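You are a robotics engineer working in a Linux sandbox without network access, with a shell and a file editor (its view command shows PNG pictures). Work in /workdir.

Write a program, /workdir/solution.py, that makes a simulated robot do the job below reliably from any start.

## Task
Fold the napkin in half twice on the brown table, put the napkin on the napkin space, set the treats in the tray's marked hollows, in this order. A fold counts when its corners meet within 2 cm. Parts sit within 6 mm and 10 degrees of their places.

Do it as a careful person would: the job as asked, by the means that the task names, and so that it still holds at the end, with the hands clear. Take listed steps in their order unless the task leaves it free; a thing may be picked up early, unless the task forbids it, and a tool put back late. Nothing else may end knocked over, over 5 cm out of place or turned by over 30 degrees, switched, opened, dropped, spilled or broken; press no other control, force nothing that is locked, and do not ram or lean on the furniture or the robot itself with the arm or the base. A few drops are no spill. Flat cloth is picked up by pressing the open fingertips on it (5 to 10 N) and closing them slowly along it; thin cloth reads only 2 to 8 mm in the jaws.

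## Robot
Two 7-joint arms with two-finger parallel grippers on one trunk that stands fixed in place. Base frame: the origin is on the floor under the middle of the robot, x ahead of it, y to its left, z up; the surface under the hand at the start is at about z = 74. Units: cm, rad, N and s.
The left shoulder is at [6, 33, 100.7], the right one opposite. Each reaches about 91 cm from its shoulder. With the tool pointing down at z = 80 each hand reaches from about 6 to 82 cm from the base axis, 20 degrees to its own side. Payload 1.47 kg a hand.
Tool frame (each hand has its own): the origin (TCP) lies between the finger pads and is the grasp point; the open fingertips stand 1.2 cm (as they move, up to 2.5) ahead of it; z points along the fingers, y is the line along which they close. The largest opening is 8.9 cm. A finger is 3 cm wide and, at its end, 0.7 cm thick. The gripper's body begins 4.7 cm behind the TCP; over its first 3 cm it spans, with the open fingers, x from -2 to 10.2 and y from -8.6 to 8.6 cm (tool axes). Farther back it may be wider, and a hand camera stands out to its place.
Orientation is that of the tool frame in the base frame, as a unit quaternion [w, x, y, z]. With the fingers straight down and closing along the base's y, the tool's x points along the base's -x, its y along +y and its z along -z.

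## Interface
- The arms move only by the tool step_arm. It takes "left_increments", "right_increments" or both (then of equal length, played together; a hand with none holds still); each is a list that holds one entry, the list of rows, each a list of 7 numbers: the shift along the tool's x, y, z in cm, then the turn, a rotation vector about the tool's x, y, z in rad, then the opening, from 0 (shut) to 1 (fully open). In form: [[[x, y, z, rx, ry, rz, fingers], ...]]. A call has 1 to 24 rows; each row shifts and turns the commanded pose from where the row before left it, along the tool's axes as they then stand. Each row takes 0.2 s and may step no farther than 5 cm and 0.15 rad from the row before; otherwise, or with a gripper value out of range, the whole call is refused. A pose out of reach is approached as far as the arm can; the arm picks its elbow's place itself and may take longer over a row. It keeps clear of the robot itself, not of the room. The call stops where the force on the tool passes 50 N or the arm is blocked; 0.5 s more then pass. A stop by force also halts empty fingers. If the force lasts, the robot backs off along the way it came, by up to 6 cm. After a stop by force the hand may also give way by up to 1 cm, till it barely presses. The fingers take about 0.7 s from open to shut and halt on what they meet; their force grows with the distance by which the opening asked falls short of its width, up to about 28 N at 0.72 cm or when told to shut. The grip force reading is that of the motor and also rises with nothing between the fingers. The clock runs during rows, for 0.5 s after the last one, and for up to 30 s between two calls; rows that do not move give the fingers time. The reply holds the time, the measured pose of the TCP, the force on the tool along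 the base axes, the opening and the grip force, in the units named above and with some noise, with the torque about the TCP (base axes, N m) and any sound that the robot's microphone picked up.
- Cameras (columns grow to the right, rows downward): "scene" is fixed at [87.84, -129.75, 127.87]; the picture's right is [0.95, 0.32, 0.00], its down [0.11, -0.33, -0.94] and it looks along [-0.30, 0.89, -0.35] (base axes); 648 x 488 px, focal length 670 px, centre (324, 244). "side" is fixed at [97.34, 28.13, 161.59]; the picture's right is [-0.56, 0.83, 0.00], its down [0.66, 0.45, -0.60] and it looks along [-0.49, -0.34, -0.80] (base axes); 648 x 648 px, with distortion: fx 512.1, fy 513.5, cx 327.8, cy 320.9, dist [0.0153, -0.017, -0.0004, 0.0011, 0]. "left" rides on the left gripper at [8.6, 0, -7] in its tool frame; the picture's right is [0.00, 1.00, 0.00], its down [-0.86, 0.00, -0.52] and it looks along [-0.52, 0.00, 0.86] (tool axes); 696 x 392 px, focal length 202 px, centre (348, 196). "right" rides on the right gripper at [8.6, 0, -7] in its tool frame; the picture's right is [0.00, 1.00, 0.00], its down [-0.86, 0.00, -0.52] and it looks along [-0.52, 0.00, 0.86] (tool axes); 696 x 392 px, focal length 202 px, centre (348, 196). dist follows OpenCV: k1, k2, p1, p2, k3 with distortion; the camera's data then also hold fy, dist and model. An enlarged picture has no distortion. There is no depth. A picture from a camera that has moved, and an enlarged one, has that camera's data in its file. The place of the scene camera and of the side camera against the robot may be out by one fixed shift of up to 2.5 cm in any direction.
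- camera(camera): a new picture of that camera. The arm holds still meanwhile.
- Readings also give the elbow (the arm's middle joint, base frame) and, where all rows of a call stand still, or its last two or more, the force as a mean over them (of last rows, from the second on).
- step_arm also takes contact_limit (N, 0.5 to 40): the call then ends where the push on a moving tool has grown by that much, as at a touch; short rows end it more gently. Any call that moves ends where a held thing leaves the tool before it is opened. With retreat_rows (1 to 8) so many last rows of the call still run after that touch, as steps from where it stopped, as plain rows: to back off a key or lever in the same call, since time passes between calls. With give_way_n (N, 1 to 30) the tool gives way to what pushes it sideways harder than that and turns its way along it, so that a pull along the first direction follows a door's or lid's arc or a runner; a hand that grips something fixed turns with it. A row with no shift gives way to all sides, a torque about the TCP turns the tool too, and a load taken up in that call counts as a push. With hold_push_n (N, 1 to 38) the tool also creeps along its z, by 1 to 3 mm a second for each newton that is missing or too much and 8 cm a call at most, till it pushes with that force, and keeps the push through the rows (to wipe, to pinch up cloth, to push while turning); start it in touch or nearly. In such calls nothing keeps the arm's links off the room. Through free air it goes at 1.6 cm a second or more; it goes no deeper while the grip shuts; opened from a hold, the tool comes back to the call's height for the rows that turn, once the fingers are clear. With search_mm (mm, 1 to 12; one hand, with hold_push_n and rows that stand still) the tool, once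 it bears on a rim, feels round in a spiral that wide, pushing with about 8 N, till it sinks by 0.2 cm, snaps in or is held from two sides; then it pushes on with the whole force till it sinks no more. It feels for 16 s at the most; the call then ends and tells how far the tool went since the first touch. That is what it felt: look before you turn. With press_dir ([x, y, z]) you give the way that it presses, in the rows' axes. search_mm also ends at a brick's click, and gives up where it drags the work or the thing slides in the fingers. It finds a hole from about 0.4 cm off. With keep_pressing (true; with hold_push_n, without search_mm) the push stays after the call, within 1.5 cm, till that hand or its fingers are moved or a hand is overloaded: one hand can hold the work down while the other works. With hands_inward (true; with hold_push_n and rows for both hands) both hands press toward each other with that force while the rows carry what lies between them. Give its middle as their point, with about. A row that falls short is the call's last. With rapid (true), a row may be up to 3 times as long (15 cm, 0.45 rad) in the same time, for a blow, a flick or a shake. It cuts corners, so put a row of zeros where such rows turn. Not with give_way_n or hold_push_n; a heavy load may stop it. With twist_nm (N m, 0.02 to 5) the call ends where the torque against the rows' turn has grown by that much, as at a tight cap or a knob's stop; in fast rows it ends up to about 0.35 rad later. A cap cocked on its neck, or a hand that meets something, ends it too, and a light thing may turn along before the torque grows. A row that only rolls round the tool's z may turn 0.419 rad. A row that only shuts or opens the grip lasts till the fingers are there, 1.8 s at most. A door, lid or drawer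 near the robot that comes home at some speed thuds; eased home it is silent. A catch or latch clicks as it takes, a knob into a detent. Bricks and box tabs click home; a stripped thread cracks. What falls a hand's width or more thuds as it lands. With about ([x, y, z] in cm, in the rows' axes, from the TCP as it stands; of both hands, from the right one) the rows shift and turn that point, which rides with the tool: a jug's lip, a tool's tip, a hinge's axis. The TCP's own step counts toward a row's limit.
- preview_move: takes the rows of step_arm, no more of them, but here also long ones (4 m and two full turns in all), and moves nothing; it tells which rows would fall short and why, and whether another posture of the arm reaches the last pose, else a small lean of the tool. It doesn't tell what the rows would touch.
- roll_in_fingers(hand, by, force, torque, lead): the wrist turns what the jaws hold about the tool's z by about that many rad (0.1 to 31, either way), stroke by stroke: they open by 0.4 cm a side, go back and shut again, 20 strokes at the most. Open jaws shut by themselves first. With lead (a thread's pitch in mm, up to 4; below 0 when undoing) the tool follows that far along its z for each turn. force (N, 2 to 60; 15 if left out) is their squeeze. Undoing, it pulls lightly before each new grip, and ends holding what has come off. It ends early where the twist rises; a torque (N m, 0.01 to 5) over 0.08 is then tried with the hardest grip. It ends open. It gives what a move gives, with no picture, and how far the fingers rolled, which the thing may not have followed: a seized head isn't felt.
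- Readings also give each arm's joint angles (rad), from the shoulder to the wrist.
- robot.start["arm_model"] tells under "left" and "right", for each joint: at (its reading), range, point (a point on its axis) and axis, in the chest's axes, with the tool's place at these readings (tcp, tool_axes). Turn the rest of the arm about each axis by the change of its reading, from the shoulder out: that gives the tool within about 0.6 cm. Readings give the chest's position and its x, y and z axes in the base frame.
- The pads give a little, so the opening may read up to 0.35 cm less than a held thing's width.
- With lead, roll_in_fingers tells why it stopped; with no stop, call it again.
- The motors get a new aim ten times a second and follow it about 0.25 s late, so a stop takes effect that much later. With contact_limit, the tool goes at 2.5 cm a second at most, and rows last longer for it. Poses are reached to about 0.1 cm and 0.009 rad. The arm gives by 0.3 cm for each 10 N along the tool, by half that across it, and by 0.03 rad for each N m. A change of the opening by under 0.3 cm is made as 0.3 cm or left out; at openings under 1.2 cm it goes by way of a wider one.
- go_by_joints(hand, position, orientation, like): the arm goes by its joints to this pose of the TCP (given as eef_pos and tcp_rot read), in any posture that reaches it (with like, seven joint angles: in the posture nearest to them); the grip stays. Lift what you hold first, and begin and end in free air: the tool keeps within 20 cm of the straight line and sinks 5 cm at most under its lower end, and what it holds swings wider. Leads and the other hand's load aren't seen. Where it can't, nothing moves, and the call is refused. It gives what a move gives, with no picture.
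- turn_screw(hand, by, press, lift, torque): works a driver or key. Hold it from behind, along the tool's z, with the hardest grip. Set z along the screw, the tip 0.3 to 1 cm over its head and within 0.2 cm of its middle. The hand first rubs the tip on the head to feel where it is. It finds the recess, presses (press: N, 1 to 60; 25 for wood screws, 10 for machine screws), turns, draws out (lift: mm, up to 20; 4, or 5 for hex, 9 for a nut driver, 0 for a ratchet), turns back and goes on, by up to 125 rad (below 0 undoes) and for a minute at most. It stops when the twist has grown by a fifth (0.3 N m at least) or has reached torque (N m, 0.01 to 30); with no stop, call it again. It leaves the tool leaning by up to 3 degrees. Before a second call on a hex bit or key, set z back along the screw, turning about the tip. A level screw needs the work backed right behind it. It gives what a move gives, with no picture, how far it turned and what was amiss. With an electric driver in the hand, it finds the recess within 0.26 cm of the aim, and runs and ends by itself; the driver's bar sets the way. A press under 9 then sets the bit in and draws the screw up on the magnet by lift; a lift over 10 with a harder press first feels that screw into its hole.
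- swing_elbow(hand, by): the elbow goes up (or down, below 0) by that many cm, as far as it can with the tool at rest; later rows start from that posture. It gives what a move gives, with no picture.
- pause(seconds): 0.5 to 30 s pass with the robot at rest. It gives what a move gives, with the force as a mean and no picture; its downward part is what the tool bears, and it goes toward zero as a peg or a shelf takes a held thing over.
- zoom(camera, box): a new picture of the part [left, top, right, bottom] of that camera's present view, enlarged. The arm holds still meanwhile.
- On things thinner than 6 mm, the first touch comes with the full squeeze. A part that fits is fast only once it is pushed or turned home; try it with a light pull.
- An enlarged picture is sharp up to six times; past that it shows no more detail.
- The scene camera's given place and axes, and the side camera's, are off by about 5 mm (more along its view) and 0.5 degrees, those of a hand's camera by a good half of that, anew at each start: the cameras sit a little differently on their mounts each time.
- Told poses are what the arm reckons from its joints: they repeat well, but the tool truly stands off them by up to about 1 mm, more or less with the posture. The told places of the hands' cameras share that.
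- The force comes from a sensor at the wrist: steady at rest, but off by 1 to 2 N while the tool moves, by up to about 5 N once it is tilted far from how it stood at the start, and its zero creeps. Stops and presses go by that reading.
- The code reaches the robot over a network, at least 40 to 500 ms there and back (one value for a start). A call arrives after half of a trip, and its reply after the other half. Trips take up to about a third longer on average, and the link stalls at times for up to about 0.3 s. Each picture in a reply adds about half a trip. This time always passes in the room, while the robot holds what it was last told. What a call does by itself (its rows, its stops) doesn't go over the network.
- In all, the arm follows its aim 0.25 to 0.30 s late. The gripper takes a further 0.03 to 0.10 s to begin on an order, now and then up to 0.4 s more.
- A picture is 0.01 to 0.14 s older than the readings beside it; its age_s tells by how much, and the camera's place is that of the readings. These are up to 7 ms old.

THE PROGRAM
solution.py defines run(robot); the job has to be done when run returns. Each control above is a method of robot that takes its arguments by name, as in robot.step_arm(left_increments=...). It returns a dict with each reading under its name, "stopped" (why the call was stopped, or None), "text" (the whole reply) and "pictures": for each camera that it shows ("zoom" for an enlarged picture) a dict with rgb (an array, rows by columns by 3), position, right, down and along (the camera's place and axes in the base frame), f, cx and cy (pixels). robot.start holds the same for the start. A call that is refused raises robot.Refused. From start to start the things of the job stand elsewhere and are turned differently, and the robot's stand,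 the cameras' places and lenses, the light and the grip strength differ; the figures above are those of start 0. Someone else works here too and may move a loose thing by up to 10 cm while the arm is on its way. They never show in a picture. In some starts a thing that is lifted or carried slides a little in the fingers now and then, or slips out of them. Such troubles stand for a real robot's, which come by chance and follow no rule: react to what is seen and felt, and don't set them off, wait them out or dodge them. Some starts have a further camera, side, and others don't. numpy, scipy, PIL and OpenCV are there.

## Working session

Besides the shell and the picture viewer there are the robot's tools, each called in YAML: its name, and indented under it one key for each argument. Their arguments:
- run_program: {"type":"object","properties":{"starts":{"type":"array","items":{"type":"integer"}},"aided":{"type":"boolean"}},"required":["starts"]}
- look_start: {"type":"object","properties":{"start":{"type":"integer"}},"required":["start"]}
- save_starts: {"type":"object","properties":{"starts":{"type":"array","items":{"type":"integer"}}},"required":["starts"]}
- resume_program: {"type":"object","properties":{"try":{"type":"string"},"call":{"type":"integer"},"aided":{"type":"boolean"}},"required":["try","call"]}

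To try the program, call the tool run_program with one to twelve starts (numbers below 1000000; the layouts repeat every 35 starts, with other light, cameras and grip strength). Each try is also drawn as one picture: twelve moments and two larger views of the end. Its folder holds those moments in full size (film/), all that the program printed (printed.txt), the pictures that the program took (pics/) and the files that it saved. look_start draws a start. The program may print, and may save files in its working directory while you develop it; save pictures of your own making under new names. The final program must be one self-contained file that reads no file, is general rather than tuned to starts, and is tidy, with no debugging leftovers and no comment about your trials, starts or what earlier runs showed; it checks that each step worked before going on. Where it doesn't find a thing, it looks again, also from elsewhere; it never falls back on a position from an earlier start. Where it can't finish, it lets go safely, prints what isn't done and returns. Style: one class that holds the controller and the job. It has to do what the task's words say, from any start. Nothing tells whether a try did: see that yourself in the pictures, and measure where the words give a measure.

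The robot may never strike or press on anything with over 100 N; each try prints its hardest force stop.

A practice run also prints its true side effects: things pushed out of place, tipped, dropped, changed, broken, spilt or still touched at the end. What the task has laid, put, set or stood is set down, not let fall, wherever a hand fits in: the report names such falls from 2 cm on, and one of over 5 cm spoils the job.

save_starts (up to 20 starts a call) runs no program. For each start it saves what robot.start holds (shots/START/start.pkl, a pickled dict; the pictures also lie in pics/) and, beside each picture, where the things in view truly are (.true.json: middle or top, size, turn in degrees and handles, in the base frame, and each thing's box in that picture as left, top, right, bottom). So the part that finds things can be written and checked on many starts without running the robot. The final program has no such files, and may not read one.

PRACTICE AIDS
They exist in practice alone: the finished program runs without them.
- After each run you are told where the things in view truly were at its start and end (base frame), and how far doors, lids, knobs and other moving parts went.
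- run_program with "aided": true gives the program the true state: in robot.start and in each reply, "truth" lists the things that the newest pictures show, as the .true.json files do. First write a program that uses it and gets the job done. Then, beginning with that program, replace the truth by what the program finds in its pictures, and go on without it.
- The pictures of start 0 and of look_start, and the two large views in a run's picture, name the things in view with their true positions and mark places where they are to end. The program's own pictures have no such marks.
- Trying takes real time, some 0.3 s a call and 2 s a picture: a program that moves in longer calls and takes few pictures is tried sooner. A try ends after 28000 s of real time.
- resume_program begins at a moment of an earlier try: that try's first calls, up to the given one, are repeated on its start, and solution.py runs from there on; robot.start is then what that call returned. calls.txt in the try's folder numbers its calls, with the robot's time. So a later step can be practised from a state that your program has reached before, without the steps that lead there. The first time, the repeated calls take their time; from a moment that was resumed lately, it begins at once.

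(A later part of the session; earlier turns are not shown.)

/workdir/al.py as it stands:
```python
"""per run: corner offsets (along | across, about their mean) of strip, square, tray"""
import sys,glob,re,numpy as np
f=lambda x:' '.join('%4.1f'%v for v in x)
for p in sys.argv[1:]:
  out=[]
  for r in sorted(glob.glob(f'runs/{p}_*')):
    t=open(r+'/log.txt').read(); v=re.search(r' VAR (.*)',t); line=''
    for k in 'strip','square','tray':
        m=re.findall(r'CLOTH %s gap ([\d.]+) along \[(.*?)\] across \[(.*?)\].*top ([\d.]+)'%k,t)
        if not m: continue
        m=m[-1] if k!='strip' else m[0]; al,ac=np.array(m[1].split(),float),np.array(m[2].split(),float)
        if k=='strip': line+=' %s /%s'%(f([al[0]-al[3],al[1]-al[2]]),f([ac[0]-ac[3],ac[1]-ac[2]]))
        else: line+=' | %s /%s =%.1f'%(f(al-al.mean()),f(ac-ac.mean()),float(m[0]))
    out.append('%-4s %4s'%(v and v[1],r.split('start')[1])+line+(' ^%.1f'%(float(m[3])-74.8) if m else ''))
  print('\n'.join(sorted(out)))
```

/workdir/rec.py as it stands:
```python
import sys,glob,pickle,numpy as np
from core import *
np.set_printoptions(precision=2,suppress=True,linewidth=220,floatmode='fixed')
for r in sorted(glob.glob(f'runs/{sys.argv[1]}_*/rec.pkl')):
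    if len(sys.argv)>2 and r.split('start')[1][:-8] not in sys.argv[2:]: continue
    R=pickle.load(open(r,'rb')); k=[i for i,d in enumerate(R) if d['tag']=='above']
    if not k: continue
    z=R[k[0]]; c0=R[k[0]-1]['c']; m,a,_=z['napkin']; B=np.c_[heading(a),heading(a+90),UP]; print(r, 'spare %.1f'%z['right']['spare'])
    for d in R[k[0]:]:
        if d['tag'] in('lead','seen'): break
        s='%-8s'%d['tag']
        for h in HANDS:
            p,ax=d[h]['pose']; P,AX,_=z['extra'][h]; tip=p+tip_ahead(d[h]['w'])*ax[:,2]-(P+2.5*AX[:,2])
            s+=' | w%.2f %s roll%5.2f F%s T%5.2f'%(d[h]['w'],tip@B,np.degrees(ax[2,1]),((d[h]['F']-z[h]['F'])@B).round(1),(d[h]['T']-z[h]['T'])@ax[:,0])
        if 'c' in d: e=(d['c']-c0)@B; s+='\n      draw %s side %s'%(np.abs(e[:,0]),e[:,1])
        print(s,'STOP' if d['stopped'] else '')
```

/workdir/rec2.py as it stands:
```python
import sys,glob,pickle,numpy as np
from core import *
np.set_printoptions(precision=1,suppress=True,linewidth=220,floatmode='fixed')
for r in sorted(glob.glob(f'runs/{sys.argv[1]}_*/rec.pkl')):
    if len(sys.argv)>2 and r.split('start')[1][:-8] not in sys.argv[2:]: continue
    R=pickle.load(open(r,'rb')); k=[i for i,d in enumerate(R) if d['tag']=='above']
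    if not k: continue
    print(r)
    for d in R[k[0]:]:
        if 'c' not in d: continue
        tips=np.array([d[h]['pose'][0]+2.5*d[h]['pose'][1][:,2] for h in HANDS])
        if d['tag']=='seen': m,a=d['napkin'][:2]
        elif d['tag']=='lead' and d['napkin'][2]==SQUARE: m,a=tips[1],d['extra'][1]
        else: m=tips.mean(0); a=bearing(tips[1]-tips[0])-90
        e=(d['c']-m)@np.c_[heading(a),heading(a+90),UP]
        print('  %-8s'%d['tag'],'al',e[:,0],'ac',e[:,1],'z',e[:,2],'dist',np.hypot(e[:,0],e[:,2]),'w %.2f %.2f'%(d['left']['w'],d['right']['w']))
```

```bash
cd /workdir; cat exp/st.py exp/v.py exp/quick.py; python al.py 056; python rec.py 056; python rec2.py 056
```

```text
class Dev(Dev):
    gather=0; rate=.278; push=7
    def park(s,h):
        if s.napkin[2]==SQUARE and s.ferry: TreatTrayJob.park(s,h)
    def lead(s,hold,steps):
        TreatTrayJob.lead(s,hold,steps)
        if s.napkin[2]!=OPEN: s.rec('lead',steps[-1][:2])
    def rec(s,tag,extra=None,look=True):
        d=dict(tag=tag,extra=extra,napkin=s.napkin,t=s.now['time_s'],stopped=s.now.get('stopped'))
        if look: d['c']=s.corners()
        for h in HANDS: d[h]=dict(pose=s.pose(h),F=np.array(s.now[h+'_ft_force']),T=np.array(s.now[h+'_torque']),w=s.width(h),spare=s.spare_reach(h,*s.pose(h)))
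        s.R=getattr(s,'R',[])+[d]; pickle.dump(s.R,open('rec.pkl','wb'))
    def see_napkin(s):
        try: return super().see_napkin()
        finally: s.rec('seen',look=False); s.R[-1]['c']=np.array(s.T['napkin']['own_corners']); pickle.dump(s.R,open('rec.pkl','wb'))
    def close(self,hands,openings):
        for _ in range(6):
            rows = [[[0] * 6 + [width / FULL_OPENING] for width in openings[:24]]]
            reply = self.call('step_arm', hold_push_n=self.push, **{hand + '_increments': rows for hand in hands})
            openings = openings[openings < max(map(self.width, hands))] if reply['stopped'] else openings[24:]
            if not len(openings): break
    def pinch(self,poses,opening,rate):
        if self.napkin[2]==OPEN: return super().pinch(poses,opening,rate)
        sunk = tip_ahead(0) - tip_ahead(opening) - 0.9; rate=self.rate
        self.follow([{hand: (position + sunk * axes[:, 2] + z * UP, axes, opening) for hand, (position, axes, _) in poses.items()} for z in (5, 0)])
        self.rec('above',poses,False)
        if self.gather:
            part=opening-self.gather
            self.close(poses,np.r_[[opening]*3,np.linspace(opening,part,round(self.gather/.33)+1),part]); self.rec('closing')
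            rows=[[0,0,z,0,0,0,w/FULL_OPENING] for z,w in ((-.6,part),(-.5,part),(0,part),(0,opening),(0,opening),(1.,opening))]
            self.call('step_arm',**{h+'_increments':[rows] for h in poses}); self.rec('closing')
        self.close(poses,np.r_[[opening] * 3, np.linspace(opening, 0, round(opening / rate) + 1), 0, 0]); self.rec('closing')
        self.opening.update(dict.fromkeys(poses, 0.))
        self.note('pinch', [(hand, self.width(hand)) for hand in poses])
def trial(j,name,off,lean,gather=0,length=10.8,ferry=False,across=(.3,-.6),opening=FULL_OPENING,**k):
    j.gather=gather; j.ferry=ferry; j.__dict__.update(k); j.note('VAR',name); off-=.1*isinstance(j,Dev)*hasattr(j,'setup')
    j.setup() if hasattr(j,'setup') else j.survey()
    try:
        j.fold(FIRST_FOLD)
        j.fold(SECOND_FOLD._replace(hold=SECOND_FOLD.hold._replace(length=length),lean=lean,opening=opening,behind=length-8.65,offsets={'left':(off,across[0]),'right':(off,across[1])}))
        if ferry: j.move_napkin()
    finally: print(name,*j.gaps,'real %.0f'%(time.time()-j.t0))
@guarded
def run(j):
    trial(j,*[('g12l0',0,0,1.2),('g19l0',0,0,1.9),('g12l15',0,15,1.2),('g19l15',0,15,1.9)][j.start_no//35%4])
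class Dev(Dev):
    """cloth steps on the truth, for experiments"""
    shift1={'left':0,'right':0}; shift2={'left':(0,0),'right':(0,0)}
    def setup(s):
        TreatTrayJob.park(s,'left'); TreatTrayJob.park(s,'right')
        T=s.T; tr=T['tray']; s.tray=(at(tr['centre'],TRAY_TOP),tr['yaw'])
        for k in WANTED:
            if k in T: s.treats[k]=(at(T[k]['centre'],TABLE+TREATS[k].level),T[k]['yaw'])
        c=np.array(T['napkin']['own_corners']); a=180+wrap(bearing(c[3]+c[2]-c[0]-c[1]),90); s.napkin=(at(c.mean(0),TABLE),a,OPEN)
        th=np.r_[placed(rectangle(*OPEN),*s.napkin[:2]),s.things()]; s.bounds=th[:,:2].min(0),th[:,:2].max(0)
    def corners(s,c=None):
        s.snapshot('',s.napkin[0] if c is None else c,18); return np.array(s.T['napkin']['own_corners'])
    def view_tray(s): pass
    def see_napkin(s):
        m,a,size=s.napkin; c=s.corners()
        if size==STRIP: a+=wrap(bearing(c[2]-c[3])-a); m=at(placed((.1,-7.85),(c[2]+c[3])/2,a),m[2])
        if size==SQUARE: m=at(placed((1,-.65),np.array(s.T['napkin']['centre']),a),m[2])
        s.napkin=m,a,size; snap=s.snapshot; s.snapshot=lambda *a:0
        s.cloth({OPEN:'open',STRIP:'strip',SQUARE:'square' if m[2]<74.5 else 'tray'}[size]); s.snapshot=snap
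        return m,a
    def park(s,h):
        if s.napkin[2]==SQUARE: super().park(h)
    def aim(s,fold,hands):
        hold,(middle,toward,_)=fold.hold,s.napkin
        hover=s.reaching(hold._replace(half=max(hold.half,11)),middle+13*UP,toward,0,fold.opening)
        if len(hands)==1: return super().aim(fold,hands)
        if fold.size==STRIP:
            s.follow([{h:(s.pose(h)[0]+6*UP+(8 if h=='left' else -8)*heading(90),s.pose(h)[1],None) for h in HANDS}])
        for h in HANDS: s.travel(h,*hover[h])
        return {h:s.reaching(hold,placed(np.add(fold.offsets[h],s.shift2[h] if fold.size==STRIP else (s.shift1[h],0)),middle,toward),toward)[h] for h in HANDS}
    def offs(s,tag,tip,a):
        c=s.corners(tip-6*heading(a)); k=(c-at(tip,74))@np.c_[heading(a),heading(a+90),UP]
        s.note('OFF',tag,'gap',max(np.linalg.norm(p-q) for p in c for q in c),'along',k[:,0].round(1),'across',k[:,1].round(1),'z',k[:,2].round(1))
g12l0 1562  0.5  0.1 / 0.4  0.2 | -0.3 -0.6  1.5 -0.5 /-0.3 -0.3  1.2 -0.5 =2.6
g12l0 1568  0.3  0.4 /-0.2 -0.2 | -0.9  0.6  0.9 -0.5 /-0.2 -0.0  0.3 -0.0 =1.8
g12l0 1571  0.1  0.2 / 0.1  0.2 | -0.1 -0.5 -0.1  0.7 / 0.6 -0.7 -0.7  0.8 =1.9
g12l15 1632 -0.1 -0.1 /-0.1  0.1 | -0.4  0.6  0.3 -0.5 / 0.1 -0.1  0.1 -0.2 =1.1
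g12l15 1638  0.1  0.1 / 0.1  0.0 | -1.1  0.5  0.8 -0.1 /-0.0 -0.1 -0.0  0.2 =1.8
g12l15 1641  0.0  0.1 / 0.0  0.2 | -0.2 -0.4 -0.1  0.7 / 0.6 -0.7 -0.8  1.0 =2.1
g19l0 1597  0.0 -0.2 /-0.3 -0.1 | -0.5 -0.1  0.5  0.2 / 0.0 -0.5  0.0  0.3 =0.9
g19l0 1603 -0.1 -0.2 /-0.1  0.3 | -0.8  0.1  1.0 -0.2 / 0.7 -1.0 -0.1  0.3 =1.9
g19l0 1606 -0.1 -0.1 / 0.2  0.0 | -0.5  0.2  0.6 -0.4 / 0.3 -0.4  0.1  0.0 =1.2
g19l15 1667  0.0  0.0 / 0.1  0.0 | -0.5 -0.2  1.1 -0.4 / 0.4 -0.5  0.4 -0.4 =1.6
g19l15 1673 -0.1 -0.2 /-0.1  0.1 | -0.5  0.1  0.8 -0.5 /-0.1 -0.1  0.3 -0.2 =1.4
g19l15 1676  0.1  0.1 /-0.1 -0.2 | -0.3  0.4  0.5 -0.4 / 0.2 -0.2  0.2 -0.4 =1.1
runs/056_start1562/rec.pkl spare 2.0
above    | w8.84 [-0.01 -0.20  0.86] roll 0.10 F[0.00 0.00 0.00] T 0.00 | w8.88 [-0.07  0.06  0.91] roll-0.02 F[0.00 0.00 0.00] T 0.00 
closing  | w7.68 [-0.16  0.09 -0.01] roll 0.04 F[-1.00  1.00  5.90] T 0.07 | w7.75 [-0.21 -0.31  0.10] roll-0.56 F[0.10 0.20 8.30] T-0.31
      draw [0.41 0.78 0.81 0.50] side [0.09 0.26 0.40 0.04] 
closing  | w8.88 [-0.02 -0.11  0.22] roll 0.04 F[-0.30  0.60  0.30] T 0.06 | w8.88 [-0.14 -0.12  0.16] roll-0.26 F[-1.00  0.70  2.60] T-0.09
      draw [0.52 0.54 0.48 0.66] side [0.26 0.46 0.55 0.29] 
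closing  | w0.24 [-0.12  0.06 -0.02] roll 0.17 F[-1.00  0.10  6.80] T 0.02 | w0.20 [-0.27 -0.23  0.11] roll-0.58 F[1.70 0.90 8.20] T-0.02
      draw [5.13 5.33 5.72 5.52] side [1.35 1.51 2.00 1.58] 
runs/056_start1568/rec.pkl spare 13.9
above    | w8.88 [ 0.01 -0.14  0.84] roll-0.17 F[0.00 0.00 0.00] T 0.00 | w8.84 [-0.10  0.30  0.86] roll-0.06 F[0.00 0.00 0.00] T 0.00 
closing  | w7.79 [-0.08  0.32  0.02] roll-0.23 F[0.80 0.60 7.60] T 0.32 | w7.77 [-0.21 -0.07  0.09] roll-0.13 F[ 0.50 -0.30  6.80] T-0.16
      draw [0.32 0.82 0.63 0.46] side [-0.02  0.12  0.04 -0.19] 
closing  | w7.69 [-0.03 -0.18  0.56] roll-0.28 F[ 0.10 -0.10  0.30] T-0.01 | w7.64 [-0.02  0.27  0.62] roll-0.15 F[ 0.40  0.40 -0.60] T 0.05
      draw [0.35 0.59 0.41 0.54] side [ 0.07  0.13  0.06 -0.00] STOP
closing  | w0.27 [-0.15  0.19  0.04] roll-0.27 F[ 1.50 -0.90  7.40] T-0.00 | w0.21 [-0.21 -0.00  0.09] roll-0.29 F[1.00 0.00 6.60] T-0.02
      draw [4.64 6.29 5.70 4.55] side [ 0.26  0.73  0.60 -0.24] 
runs/056_start1571/rec.pkl spare 17.0
above    | w8.85 [-0.03 -0.10  0.84] roll 0.06 F[0.00 0.00 0.00] T 0.00 | w8.88 [0.04 0.08 0.93] roll-0.06 F[0.00 0.00 0.00] T 0.00 
closing  | w7.81 [-0.05  0.27  0.04] roll-0.19 F[0.60 0.30 7.80] T 0.22 | w7.84 [-0.13 -0.19  0.12] roll-0.29 F[ 0.10 -0.30  7.10] T-0.18
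      draw [0.32 0.82 0.73 0.41] side [-0.01  0.08  0.05 -0.04] 
closing  | w8.88 [0.02 0.03 0.21] roll-0.04 F[-0.30  0.10  0.00] T 0.03 | w8.88 [0.05 0.00 0.19] roll-0.12 F[ 0.00 -0.50  1.30] T-0.05
      draw [0.26 0.09 0.03 0.35] side [ 0.12  0.03 -0.09  0.09] 
closing  | w0.25 [-0.06  0.25  0.08] roll 0.24 F[0.40 0.20 6.70] T 0.07 | w0.25 [-0.06 -0.19  0.11] roll-0.50 F[-0.40 -0.60  4.50] T-0.03
      draw [4.83 4.49 4.40 5.31] side [ 1.02 -0.08 -0.12  1.17] 
runs/056_start1597/rec.pkl spare 3.7
above    | w8.88 [ 0.05 -0.18  0.83] roll-0.17 F[0.00 0.00 0.00] T 0.00 | w8.88 [-0.00  0.23  0.87] roll-0.11 F[0.00 0.00 0.00] T 0.00 
closing  | w7.08 [-0.18  0.20  0.02] roll 0.27 F[-1.30  0.90  6.50] T-0.05 | w7.03 [-0.22 -0.26  0.09] roll-0.15 F[ 0.70 -0.40  8.60] T-0.27
      draw [0.72 1.04 1.09 0.81] side [ 0.06 -0.23 -0.32  0.01] 
closing  | w8.88 [ 0.05 -0.04  0.38] roll-0.04 F[-0.00 -0.20 -0.20] T-0.00 | w8.88 [-0.03  0.04  0.18] roll-0.05 F[-0.40 -0.10  0.50] T-0.06
      draw [0.85 0.53 0.53 0.94] side [0.10 0.07 0.07 0.05] 
closing  | w0.20 [-0.12  0.15  0.05] roll-0.09 F[ 0.10 -0.30  7.20] T 0.05 | w0.20 [-0.28 -0.17  0.07] roll-0.60 F[-0.00 -0.10  8.50] T-0.04
      draw [5.19 5.10 5.14 5.24] side [-0.11  0.07  0.20 -0.03] 
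runs/056_start1603/rec.pkl spare 14.6
above    | w8.85 [-0.05 -0.12  0.89] roll-0.11 F[0.00 0.00 0.00] T 0.00 | w8.89 [-0.04  0.10  0.95] roll-0.09 F[0.00 0.00 0.00] T 0.00 
closing  | w7.11 [-0.25  0.45  0.04] roll 0.26 F[ 0.20 -0.20  8.60] T-0.04 | w7.11 [-0.18 -0.30  0.09] roll-0.03 F[ 1.70 -0.50  7.60] T-0.16
      draw [0.80 0.96 0.96 0.93] side [ 0.13 -0.28 -0.28  0.18] 
closing  | w8.89 [0.02 0.03 0.23] roll-0.13 F[ 0.10 -0.40  0.00] T-0.01 | w8.89 [-0.01 -0.01  0.28] roll-0.12 F[ 0.20 -0.30 -0.20] T 0.02
      draw [0.89 0.57 0.35 0.96] side [ 0.09 -0.10 -0.08  0.28] 
closing  | w0.27 [-0.06  0.31  0.05] roll-0.18 F[ 1.20 -0.30  8.20] T 0.08 | w0.23 [-0.24 -0.22  0.08] roll-0.69 F[-0.10  0.00  6.20] T-0.02
      draw [4.95 5.20 5.30 5.66] side [ 1.23 -0.17  0.40  1.39] 
runs/056_start1606/rec.pkl spare 17.5
above    | w8.88 [ 0.01 -0.24  0.79] roll-0.14 F[0.00 0.00 0.00] T 0.00 | w8.88 [0.10 0.13 0.85] roll 0.02 F[0.00 0.00 0.00] T 0.00 
closing  | w6.84 [-0.13  0.23  0.09] roll-0.06 F[0.70 1.10 8.20] T 0.21 | w6.92 [-0.20 -0.27  0.04] roll-0.12 F[ 0.80 -0.40  7.70] T-0.24
      draw [0.69 1.14 1.26 0.79] side [-0.14  0.08  0.02 -0.17] 
closing  | w8.88 [-0.05 -0.16  0.50] roll-0.06 F[-0.10 -0.10  0.00] T 0.05 | w8.88 [0.06 0.00 0.31] roll-0.02 F[-0.10  0.00  0.10] T-0.01
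      draw [0.79 0.69 0.51 0.82] side [-0.17  0.14  0.07 -0.07] 
closing  | w0.24 [-0.13  0.12  0.01] roll 0.01 F[0.20 0.20 7.20] T 0.08 | w0.24 [-0.29 -0.27  0.02] roll-0.67 F[-1.30 -0.80  7.80] T 0.01
      draw [5.03 5.47 5.44 5.05] side [-0.16  0.11  0.20 -0.39] 
runs/056_start1632/rec.pkl spare 3.6
above    | w8.87 [-0.06 -0.16  0.88] roll-0.04 F[0.00 0.00 0.00] T 0.00 | w8.87 [-0.10  0.16  0.92] roll-0.15 F[0.00 0.00 0.00] T 0.00 
closing  | w7.75 [-0.25  0.18  0.03] roll 0.62 F[0.30 0.80 8.40] T 0.09 | w7.75 [-0.14 -0.21  0.07] roll-0.20 F[1.00 0.00 7.60] T-0.23
      draw [0.45 0.73 0.77 0.53] side [-0.01 -0.29 -0.38 -0.06] 
closing  | w8.87 [-0.08 -0.03  0.18] roll 0.20 F[-0.00 -0.10  0.30] T 0.02 | w8.87 [-0.01 -0.00  0.10] roll 0.09 F[-0.50  0.30  1.30] T-0.09
      draw [0.58 0.32 0.28 0.58] side [ 0.03 -0.17 -0.30  0.03] 
closing  | w0.24 [-0.30  0.14  0.05] roll 0.69 F[-0.60 -0.60  7.00] T-0.01 | w0.24 [-0.08 -0.21  0.09] roll-0.40 F[ 1.40 -0.40  6.30] T-0.01
      draw [4.93 5.43 5.02 5.01] side [ 0.29 -0.36 -0.24  0.02] 
runs/056_start1638/rec.pkl spare 14.5
above    | w8.83 [ 0.01 -0.13  0.90] roll-0.34 F[0.00 0.00 0.00] T 0.00 | w8.83 [0.01 0.18 0.76] roll 0.41 F[0.00 0.00 0.00] T 0.00 
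closing  | w7.80 [-0.17  0.37  0.00] roll 0.17 F[0.20 0.80 8.20] T 0.01 | w7.76 [-0.17 -0.11  0.10] roll-0.12 F[ 1.50 -0.30  8.40] T 0.02
      draw [0.19 0.73 0.67 0.19] side [-0.07  0.06 -0.07 -0.07] 
closing  | w8.88 [0.00 0.04 0.06] roll-0.21 F[0.20 0.00 1.20] T-0.01 | w8.88 [0.08 0.09 0.17] roll 0.19 F[0.60 0.20 1.30] T 0.11
      draw [0.22 0.41 0.32 0.22] side [0.02 0.05 0.01 0.02] 
closing  | w0.24 [-0.16  0.20  0.01] roll 0.22 F[0.10 0.30 6.90] T-0.04 | w0.24 [-0.11 -0.06  0.07] roll-0.29 F[ 1.30 -0.30  8.10] T 0.03
      draw [4.49 5.22 4.94 5.07] side [ 0.04  0.01 -0.09  0.15] 
runs/056_start1641/rec.pkl spare 17.3
above    | w8.88 [ 0.03 -0.10  0.86] roll-0.10 F[0.00 0.00 0.00] T 0.00 | w8.84 [0.02 0.14 0.84] roll 0.11 F[0.00 0.00 0.00] T 0.00 
closing  | w7.68 [-0.18  0.26  0.00] roll-0.21 F[-0.60  0.40  7.30] T 0.23 | w7.68 [-0.20 -0.17  0.09] roll-0.08 F[ 0.70 -0.70  8.00] T-0.24
      draw [0.32 0.67 0.70 0.41] side [-0.00 -0.08 -0.18 -0.04] 
closing  | w8.84 [0.03 0.02 0.12] roll 0.03 F[-0.30 -0.10 -0.10] T 0.06 | w8.88 [-0.01  0.01  0.17] roll 0.02 F[-0.50 -0.50  1.20] T-0.07
      draw [0.25 0.03 0.03 0.35] side [ 0.12 -0.09 -0.22  0.09] 
closing  | w0.24 [-0.02  0.26  0.06] roll-0.07 F[1.20 0.30 7.30] T 0.16 | w0.24 [-0.14 -0.13  0.08] roll-0.18 F[ 1.50 -0.20  7.60] T-0.08
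      draw [4.70 4.55 4.49 5.46] side [ 1.32  0.00 -0.12  1.37] 
runs/056_start1667/rec.pkl spare 3.7
above    | w8.87 [ 0.01 -0.18  0.84] roll-0.19 F[0.00 0.00 0.00] T 0.00 | w8.84 [0.04 0.30 0.74] roll 0.13 F[0.00 0.00 0.00] T 0.00 
closing  | w7.00 [-0.32  0.28 -0.01] roll 0.32 F[-0.80  1.20  8.80] T-0.08 | w6.97 [-0.07 -0.12  0.10] roll-0.14 F[ 0.40 -0.50  8.40] T-0.18
      draw [0.76 1.04 1.17 0.81] side [-0.07 -0.23 -0.27  0.01] 
closing  | w8.87 [-0.07 -0.04  0.34] roll-0.15 F[ 0.10  0.00 -0.20] T-0.02 | w8.87 [0.05 0.14 0.28] roll-0.01 F[-0.10  0.00  0.40] T 0.00
      draw [0.89 0.77 0.73 0.89] side [-0.04 -0.15 -0.28 -0.04] 
closing  | w0.20 [-0.14  0.19  0.04] roll 0.08 F[ 1.40 -1.00  8.40] T-0.03 | w0.24 [-0.15 -0.03  0.11] roll-0.16 F[-0.60  0.20  7.20] T 0.07
      draw [5.06 4.99 6.13 5.05] side [ 0.07 -0.56  0.06 -0.15] 
runs/056_start1673/rec.pkl spare 14.5
above    | w8.88 [ 0.01 -0.19  0.84] roll-0.03 F[0.00 0.00 0.00] T 0.00 | w8.88 [0.09 0.21 0.81] roll 0.27 F[0.00 0.00 0.00] T 0.00 
closing  | w7.08 [-0.24  0.34 -0.01] roll 0.09 F[-0.60  0.40  7.60] T 0.00 | w7.08 [-0.23 -0.19  0.10] roll-0.12 F[ 0.60 -0.30  9.00] T 0.00
      draw [0.63 1.17 1.17 0.60] side [-0.02  0.01  0.01 -0.11] 
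closing  | w8.88 [ 0.02 -0.09  0.19] roll 0.03 F[ 0.20  0.20 -0.30] T-0.02 | w8.88 [0.03 0.11 0.28] roll 0.23 F[-0.10 -0.40  0.20] T-0.02
      draw [0.76 0.47 0.41 0.73] side [ 0.04  0.17  0.05 -0.06] 
closing  | w0.24 [-0.09  0.16 -0.05] roll 0.13 F[ 1.00 -0.90  7.10] T 0.13 | w0.21 [-0.06 -0.16  0.07] roll-0.05 F[-0.00 -0.30  6.40] T-0.05
      draw [4.97 4.94 4.90 4.87] side [ 0.19 -0.09  0.00 -0.10] 
runs/056_start1676/rec.pkl spare 16.9
above    | w8.88 [ 0.01 -0.20  0.81] roll-0.03 F[0.00 0.00 0.00] T 0.00 | w8.84 [-0.06  0.22  0.87] roll-0.05 F[0.00 0.00 0.00] T 0.00 
closing  | w7.08 [-0.25  0.30  0.02] roll 0.34 F[0.10 0.80 8.90] T 0.15 | w7.04 [-0.21 -0.19  0.01] roll 0.14 F[ 0.50 -1.30  8.00] T-0.26
      draw [0.73 1.11 1.17 0.73] side [-0.06 -0.11  0.02 -0.06] 
closing  | w8.88 [-0.01 -0.09  0.26] roll 0.13 F[-0.20  0.20  0.20] T 0.03 | w8.88 [-0.05  0.09  0.21] roll 0.14 F[-0.20 -0.60  0.40] T-0.02
      draw [0.85 0.69 0.63 0.85] side [-0.00  0.16  0.03 -0.00] 
closing  | w0.24 [-0.18  0.12  0.05] roll 0.27 F[0.50 0.10 7.30] T 0.08 | w0.24 [-0.12 -0.15 -0.02] roll-0.18 F[ 1.60 -0.10  8.50] T-0.11
      draw [4.90 5.59 5.59 4.67] side [-0.05  0.21  0.21 -0.39] 
runs/056_start1562/rec.pkl
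  closing  al [-14.9  15.6  15.4 -15.2] ac [8.6 8.5 8.4 8.2] z [0.4 0.4 0.6 0.4] dist [14.9 15.6 15.4 15.2] w 7.68 7.75
  closing  al [-14.8  15.8  15.7 -15.1] ac [8.9 8.6 8.5 8.6] z [0.8 0.8 1.0 0.8] dist [14.8 15.8 15.7 15.1] w 8.88 8.88
  closing  al [-10.1  11.1  10.6 -10.1] ac [9.9 9.7 9.9 9.8] z [-0.4 -0.4 -0.3 -0.4] dist [10.1 11.1 10.6 10.1] w 0.24 0.20
  lead     al [-3.1 -0.1  1.8 -3.5] ac [8.5 9.3 9.7 7.5] z [-10.3 -11.6 -10.7 -10.0] dist [10.7 11.6 10.8 10.6] w 0.24 0.20
  lead     al [-10.3 -10.7  -8.4 -10.6] ac [8.3 8.4 9.9 7.9] z [-1.2 -1.3 -1.3 -1.2] dist [10.4 10.8  8.5 10.6] w 0.24 0.20
  seen     al [-7.9 -8.2 -6.1 -8.1] ac [7.6 7.6 9.1 7.4] z [0.1 0.0 0.0 0.1] dist [7.9 8.2 6.1 8.1] w 4.00 4.00
runs/056_start1568/rec.pkl
  closing  al [-15.0  15.7  15.5 -15.2] ac [7.9 7.5 7.7 7.9] z [0.4 0.4 0.6 0.5] dist [15.0 15.7 15.5 15.2] w 7.79 7.77
  closing  al [-15.2  15.7  15.5 -15.3] ac [7.9 7.8 8.0 7.9] z [-0.1 -0.1  0.2 -0.0] dist [15.2 15.7 15.5 15.3] w 7.69 7.64
  closing  al [-10.7  10.2  10.4 -11.1] ac [8.1 8.3 8.4 7.7] z [-0.4 -0.4 -0.3 -0.3] dist [10.7 10.2 10.4 11.1] w 0.27 0.21
  lead     al [-0.8 -0.5  2.4 -2.0] ac [7.6 7.9 7.9 7.8] z [-11.0 -10.6 -10.6 -10.2] dist [11.0 10.6 10.9 10.4] w 0.21 0.21
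  lead     al [-10.9  -9.4  -9.1 -10.6] ac [7.6 7.8 8.1 7.7] z [-1.3 -1.3 -1.3 -1.2] dist [11.0  9.5  9.2 10.7] w 0.21 0.21
  seen     al [-9.2 -7.7 -7.4 -8.8] ac [7.6 7.8 8.2 7.8] z [0.0 0.1 0.0 0.1] dist [9.2 7.7 7.4 8.8] w 4.03 4.03
runs/056_start1571/rec.pkl
  closing  al [-15.3  15.5  15.4 -15.4] ac [8.3 8.1 7.9 8.1] z [0.4 0.4 0.5 0.4] dist [15.3 15.5 15.4 15.4] w 7.81 7.84
  closing  al [-15.6  16.0  15.9 -15.6] ac [8.2 8.2 7.9 8.0] z [0.8 0.8 0.9 0.9] dist [15.6 16.0 15.9 15.7] w 8.88 8.88
  closing  al [-10.9  11.7  11.6 -10.6] ac [9.2 8.0 7.9 9.1] z [-0.4 -0.4 -0.3 -0.3] dist [10.9 11.7 11.6 10.6] w 0.25 0.25
  lead     al [-0.4  0.1  0.9 -2.8] ac [8.6 7.7 7.2 8.7] z [-11.3 -12.1 -12.1 -10.2] dist [11.3 12.1 12.2 10.6] w 0.25 0.25
  lead     al [-10.9 -11.3 -10.9 -10.1] ac [9.0 7.7 7.7 9.3] z [-1.2 -1.1 -1.2 -1.0] dist [10.9 11.4 11.0 10.1] w 0.25 0.25
  seen     al [-8.0 -8.4 -8.0 -7.2] ac [8.8 7.5 7.5 9.0] z [0.0 0.1 0.0 0.1] dist [8.0 8.4 8.0 7.2] w 4.00 4.03
runs/056_start1597/rec.pkl
  closing  al [-15.1  15.0  15.1 -14.9] ac [7.8 7.7 7.6 8.1] z [0.2 0.2 0.3 0.2] dist [15.1 15.0 15.1 14.9] w 7.08 7.03
  closing  al [-15.1  15.4  15.5 -15.0] ac [7.9 7.9 7.9 8.2] z [0.7 0.7 0.8 0.7] dist [15.1 15.4 15.5 15.0] w 8.88 8.88
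  closing  al [-10.5  11.1  11.2 -10.4] ac [7.8 7.9 8.0 8.1] z [-0.4 -0.4 -0.3 -0.4] dist [10.5 11.1 11.2 10.4] w 0.20 0.20
  lead     al [-2.3 -2.3  0.5 -2.9] ac [8.0 8.1 8.0 8.3] z [-10.2 -10.5 -11.4  -9.4] dist [10.4 10.7 11.4  9.8] w 0.20 0.20
  lead     al [-10.5 -10.2  -9.5 -10.0] ac [7.9 7.4 7.8 8.2] z [-1.2 -1.3 -1.3 -1.2] dist [10.5 10.3  9.6 10.1] w 0.20 0.20
  seen     al [-8.8 -8.4 -7.8 -8.1] ac [7.9 7.4 7.9 8.2] z [0.1 0.0 0.0 0.2] dist [8.8 8.4 7.8 8.1] w 4.04 4.04
runs/056_start1603/rec.pkl
  closing  al [-15.2  15.0  15.2 -14.9] ac [7.9 8.1 7.8 8.0] z [0.2 0.2 0.2 0.3] dist [15.2 15.0 15.2 14.9] w 7.11 7.11
  closing  al [-15.2  15.2  15.7 -15.0] ac [8.1 8.1 7.9 8.3] z [0.7 0.7 0.7 0.8] dist [15.2 15.2 15.7 15.0] w 8.89 8.89
  closing  al [-10.8  10.9  11.0 -10.0] ac [9.3 7.9 8.2 9.5] z [-0.4 -0.4 -0.3 -0.3] dist [10.8 10.9 11.0 10.0] w 0.27 0.23
  lead     al [-1.0 -0.9  1.3 -2.4] ac [9.0 7.9 8.0 8.1] z [-10.8 -10.9 -11.1 -10.2] dist [10.9 11.0 11.2 10.5] w 0.19 0.23
  lead     al [-10.8 -10.1  -9.3 -10.4] ac [9.0 7.5 8.3 8.5] z [-1.3 -1.3 -1.3 -1.2] dist [10.9 10.2  9.4 10.5] w 0.19 0.23
  seen     al [-8.6 -7.7 -6.8 -8.0] ac [8.9 7.3 8.2 8.6] z [0.0 0.0 0.0 0.1] dist [8.6 7.7 6.8 8.0] w 4.03 3.99
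runs/056_start1606/rec.pkl
  closing  al [-15.1  14.9  14.9 -14.9] ac [8.1 8.0 7.9 8.0] z [0.2 0.2 0.2 0.8] dist [15.1 14.9 14.9 14.9] w 6.84 6.92
  closing  al [-15.3  15.1  15.3 -15.2] ac [7.9 8.4 8.3 7.8] z [0.6 0.6 0.6 1.3] dist [15.3 15.1 15.4 15.3] w 8.88 8.88
  closing  al [-10.6  10.7  10.8 -10.5] ac [8.2 8.0 8.1 7.9] z [-0.3 -0.3 -0.2  0.4] dist [10.6 10.7 10.8 10.6] w 0.24 0.24
  lead     al [-1.9 -1.1 -0.0 -3.3] ac [8.4 7.6 7.7 8.1] z [-10.1 -10.8 -10.9  -9.6] dist [10.3 10.9 10.9 10.2] w 0.24 0.24
  lead     al [-10.5  -9.8  -9.2 -10.6] ac [8.3 7.6 8.1 7.9] z [-1.3 -1.3 -1.3 -0.5] dist [10.6  9.9  9.3 10.6] w 0.24 0.24
  seen     al [-8.9 -8.2 -7.8 -8.8] ac [8.2 7.5 8.0 7.9] z [0.1 0.0 0.0 0.7] dist [8.9 8.2 7.8 8.8] w 4.04 4.00
runs/056_start1632/rec.pkl
  closing  al [-15.5  15.3  15.3 -15.3] ac [7.7 7.9 7.8 7.8] z [0.4 0.4 0.5 0.4] dist [15.5 15.3 15.3 15.3] w 7.75 7.75
  closing  al [-15.5  15.6  15.7 -15.4] ac [7.8 8.0 7.8 7.9] z [0.8 0.8 0.9 0.8] dist [15.5 15.6 15.7 15.4] w 8.87 8.87
  closing  al [-11.1  10.5  11.0 -10.9] ac [7.9 7.9 8.0 7.8] z [-0.4 -0.4  0.1 -0.3] dist [11.1 10.5 11.0 10.9] w 0.24 0.24
  lead     al [-1.8 -0.7  0.7 -2.4] ac [8.3 7.7 7.6 8.0] z [-10.7 -10.6 -11.2 -10.6] dist [10.9 10.7 11.3 10.9] w 0.24 0.24
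  lead     al [-10.8  -9.8 -10.0 -10.9] ac [8.0 7.9 8.1 7.9] z [-1.4 -1.3 -1.4 -1.3] dist [10.9  9.9 10.0 11.0] w 0.24 0.24
  seen     al [-8.6 -7.6 -7.9 -8.7] ac [8.1 7.9 8.1 7.8] z [0.0 0.1 0.0 0.1] dist [8.6 7.6 7.9 8.7] w 3.33 3.26
runs/056_start1638/rec.pkl
  closing  al [-15.3  15.3  15.3 -15.5] ac [7.9 8.0 7.8 7.8] z [0.5 0.5 0.9 0.5] dist [15.4 15.3 15.4 15.5] w 7.80 7.76
  closing  al [-15.6  15.3  15.4 -15.7] ac [7.9 8.2 8.1 7.8] z [0.8 0.8 1.0 0.8] dist [15.6 15.4 15.4 15.7] w 8.88 8.88
  closing  al [-11.1  10.7  11.0 -10.7] ac [8.0 8.1 7.9 8.0] z [-0.3 -0.3 -0.1 -0.2] dist [11.1 10.7 11.0 10.7] w 0.24 0.24
  lead     al [-1.2 -0.8  0.7 -1.7] ac [7.9 8.1 7.8 8.4] z [-11.5 -10.8 -11.1 -10.0] dist [11.6 10.8 11.1 10.1] w 0.24 0.24
  lead     al [-11.3  -9.7  -9.5 -10.3] ac [7.9 7.8 8.0 8.2] z [-1.5 -1.5 -1.5 -1.3] dist [11.4  9.8  9.6 10.4] w 0.24 0.24
  seen     al [-9.2 -7.6 -7.3 -8.2] ac [8.1 8.0 8.1 8.3] z [0.0 0.0 0.0 0.1] dist [9.2 7.6 7.3 8.2] w 3.23 3.23
runs/056_start1641/rec.pkl
  closing  al [-15.4  15.5  15.4 -15.3] ac [8.0 8.0 7.7 8.0] z [0.4 0.4 0.5 0.5] dist [15.4 15.5 15.4 15.3] w 7.68 7.68
  closing  al [-15.6  15.9  15.9 -15.5] ac [8.2 8.0 7.7 8.1] z [0.8 0.8 0.9 0.9] dist [15.6 16.0 16.0 15.5] w 8.84 8.88
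  closing  al [-11.0  11.6  11.6 -10.2] ac [9.4 8.0 7.7 9.4] z [-0.4 -0.4 -0.3 -0.3] dist [11.0 11.6 11.6 10.2] w 0.24 0.24
  lead     al [-1.4 -0.1  0.5 -3.5] ac [8.8 7.9 7.7 8.9] z [-11.3 -11.9 -11.7  -9.8] dist [11.3 11.9 11.7 10.4] w 0.24 0.24
  lead     al [-11.1 -11.5 -11.1 -10.1] ac [9.0 7.6 7.6 9.4] z [-1.4 -1.4 -1.4 -1.2] dist [11.2 11.6 11.2 10.2] w 0.24 0.24
  seen     al [-8.2 -8.4 -8.1 -7.3] ac [8.8 7.5 7.4 9.2] z [0.0 0.1 0.0 0.1] dist [8.2 8.4 8.1 7.3] w 3.24 3.20
runs/056_start1667/rec.pkl
  closing  al [-15.1  14.8  14.7 -15.1] ac [7.6 8.1 8.0 7.6] z [0.2 0.2 0.3 0.3] dist [15.1 14.8 14.7 15.1] w 7.00 6.97
  closing  al [-15.1  15.0  15.1 -15.1] ac [7.9 8.0 7.8 7.7] z [0.6 0.6 0.7 0.7] dist [15.1 15.0 15.1 15.1] w 8.87 8.87
  closing  al [-10.7  11.0   9.9 -10.7] ac [8.1 7.3 8.0 7.8] z [-0.4 -0.4 -0.3 -0.3] dist [10.7 11.0  9.9 10.7] w 0.20 0.24
  lead     al [ 0.0  0.1  1.0 -1.8] ac [7.2 7.2 8.0 6.4] z [-11.3 -11.4 -10.4 -10.8] dist [11.3 11.4 10.4 10.9] w 0.20 0.24
  lead     al [-10.6 -10.3  -9.0 -10.6] ac [8.1 7.1 8.1 7.5] z [-1.3 -1.3 -1.3 -1.2] dist [10.7 10.4  9.1 10.7] w 0.20 0.24
  seen     al [-8.8 -8.5 -7.2 -8.7] ac [8.2 7.3 8.2 7.4] z [0.0 0.0 0.0 0.1] dist [8.8 8.5 7.2 8.7] w 3.26 3.33
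runs/056_start1673/rec.pkl
  closing  al [-15.2  14.9  15.1 -15.2] ac [7.7 8.1 7.9 7.8] z [0.2 0.2 0.3 0.2] dist [15.2 14.9 15.1 15.2] w 7.08 7.08
  closing  al [-15.3  15.3  15.5 -15.3] ac [7.8 8.3 8.1 7.9] z [0.7 0.7 0.8 0.7] dist [15.4 15.4 15.6 15.3] w 8.88 8.88
  closing  al [-11.0  10.9  11.1 -11.1] ac [8.0 8.1 8.0 7.9] z [-0.3 -0.3 -0.2 -0.2] dist [11.0 11.0 11.1 11.1] w 0.24 0.21
  lead     al [-0.6 -0.4  1.3 -2.0] ac [7.8 7.8 8.3 7.9] z [-10.9 -11.1 -11.0 -10.4] dist [10.9 11.1 11.1 10.6] w 0.24 0.21
  lead     al [-10.9 -10.3  -9.5 -11.0] ac [7.7 7.7 8.1 7.7] z [-1.4 -1.4 -1.4 -1.3] dist [11.0 10.4  9.6 11.1] w 0.24 0.21
  seen     al [-8.8 -8.2 -7.5 -8.8] ac [7.8 7.8 8.2 7.7] z [0.0 0.0 0.0 0.1] dist [8.8 8.2 7.5 8.8] w 3.24 3.15
runs/056_start1676/rec.pkl
  closing  al [-15.0  15.2  15.0 -15.1] ac [7.8 7.7 8.0 7.8] z [0.3 0.3 0.3 0.4] dist [15.0 15.2 15.0 15.1] w 7.08 7.04
  closing  al [-15.0  15.5  15.4 -15.1] ac [8.0 7.9 8.0 8.0] z [0.7 0.7 0.7 0.8] dist [15.0 15.5 15.4 15.1] w 8.88 8.88
  closing  al [-10.9  10.6  10.5 -11.2] ac [7.9 8.0 8.3 7.6] z [-0.3 -0.3 -0.3 -0.3] dist [10.9 10.6 10.5 11.2] w 0.24 0.24
  lead     al [-1.0 -0.6 -0.1 -1.4] ac [7.9 7.8 7.4 7.2] z [-10.6 -11.0 -11.2 -10.6] dist [10.6 11.0 11.2 10.7] w 0.24 0.24
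  lead     al [-10.9 -10.1  -9.9 -11.1] ac [7.7 7.3 7.6 7.1] z [-1.5 -1.5 -1.5 -1.5] dist [11.0 10.2 10.0 11.2] w 0.24 0.24
  seen     al [-8.9 -8.2 -8.1 -9.0] ac [7.9 7.5 7.9 7.3] z [0.0 0.0 0.0 0.1] dist [8.9 8.2 8.1 9.0] w 3.20 3.20
```

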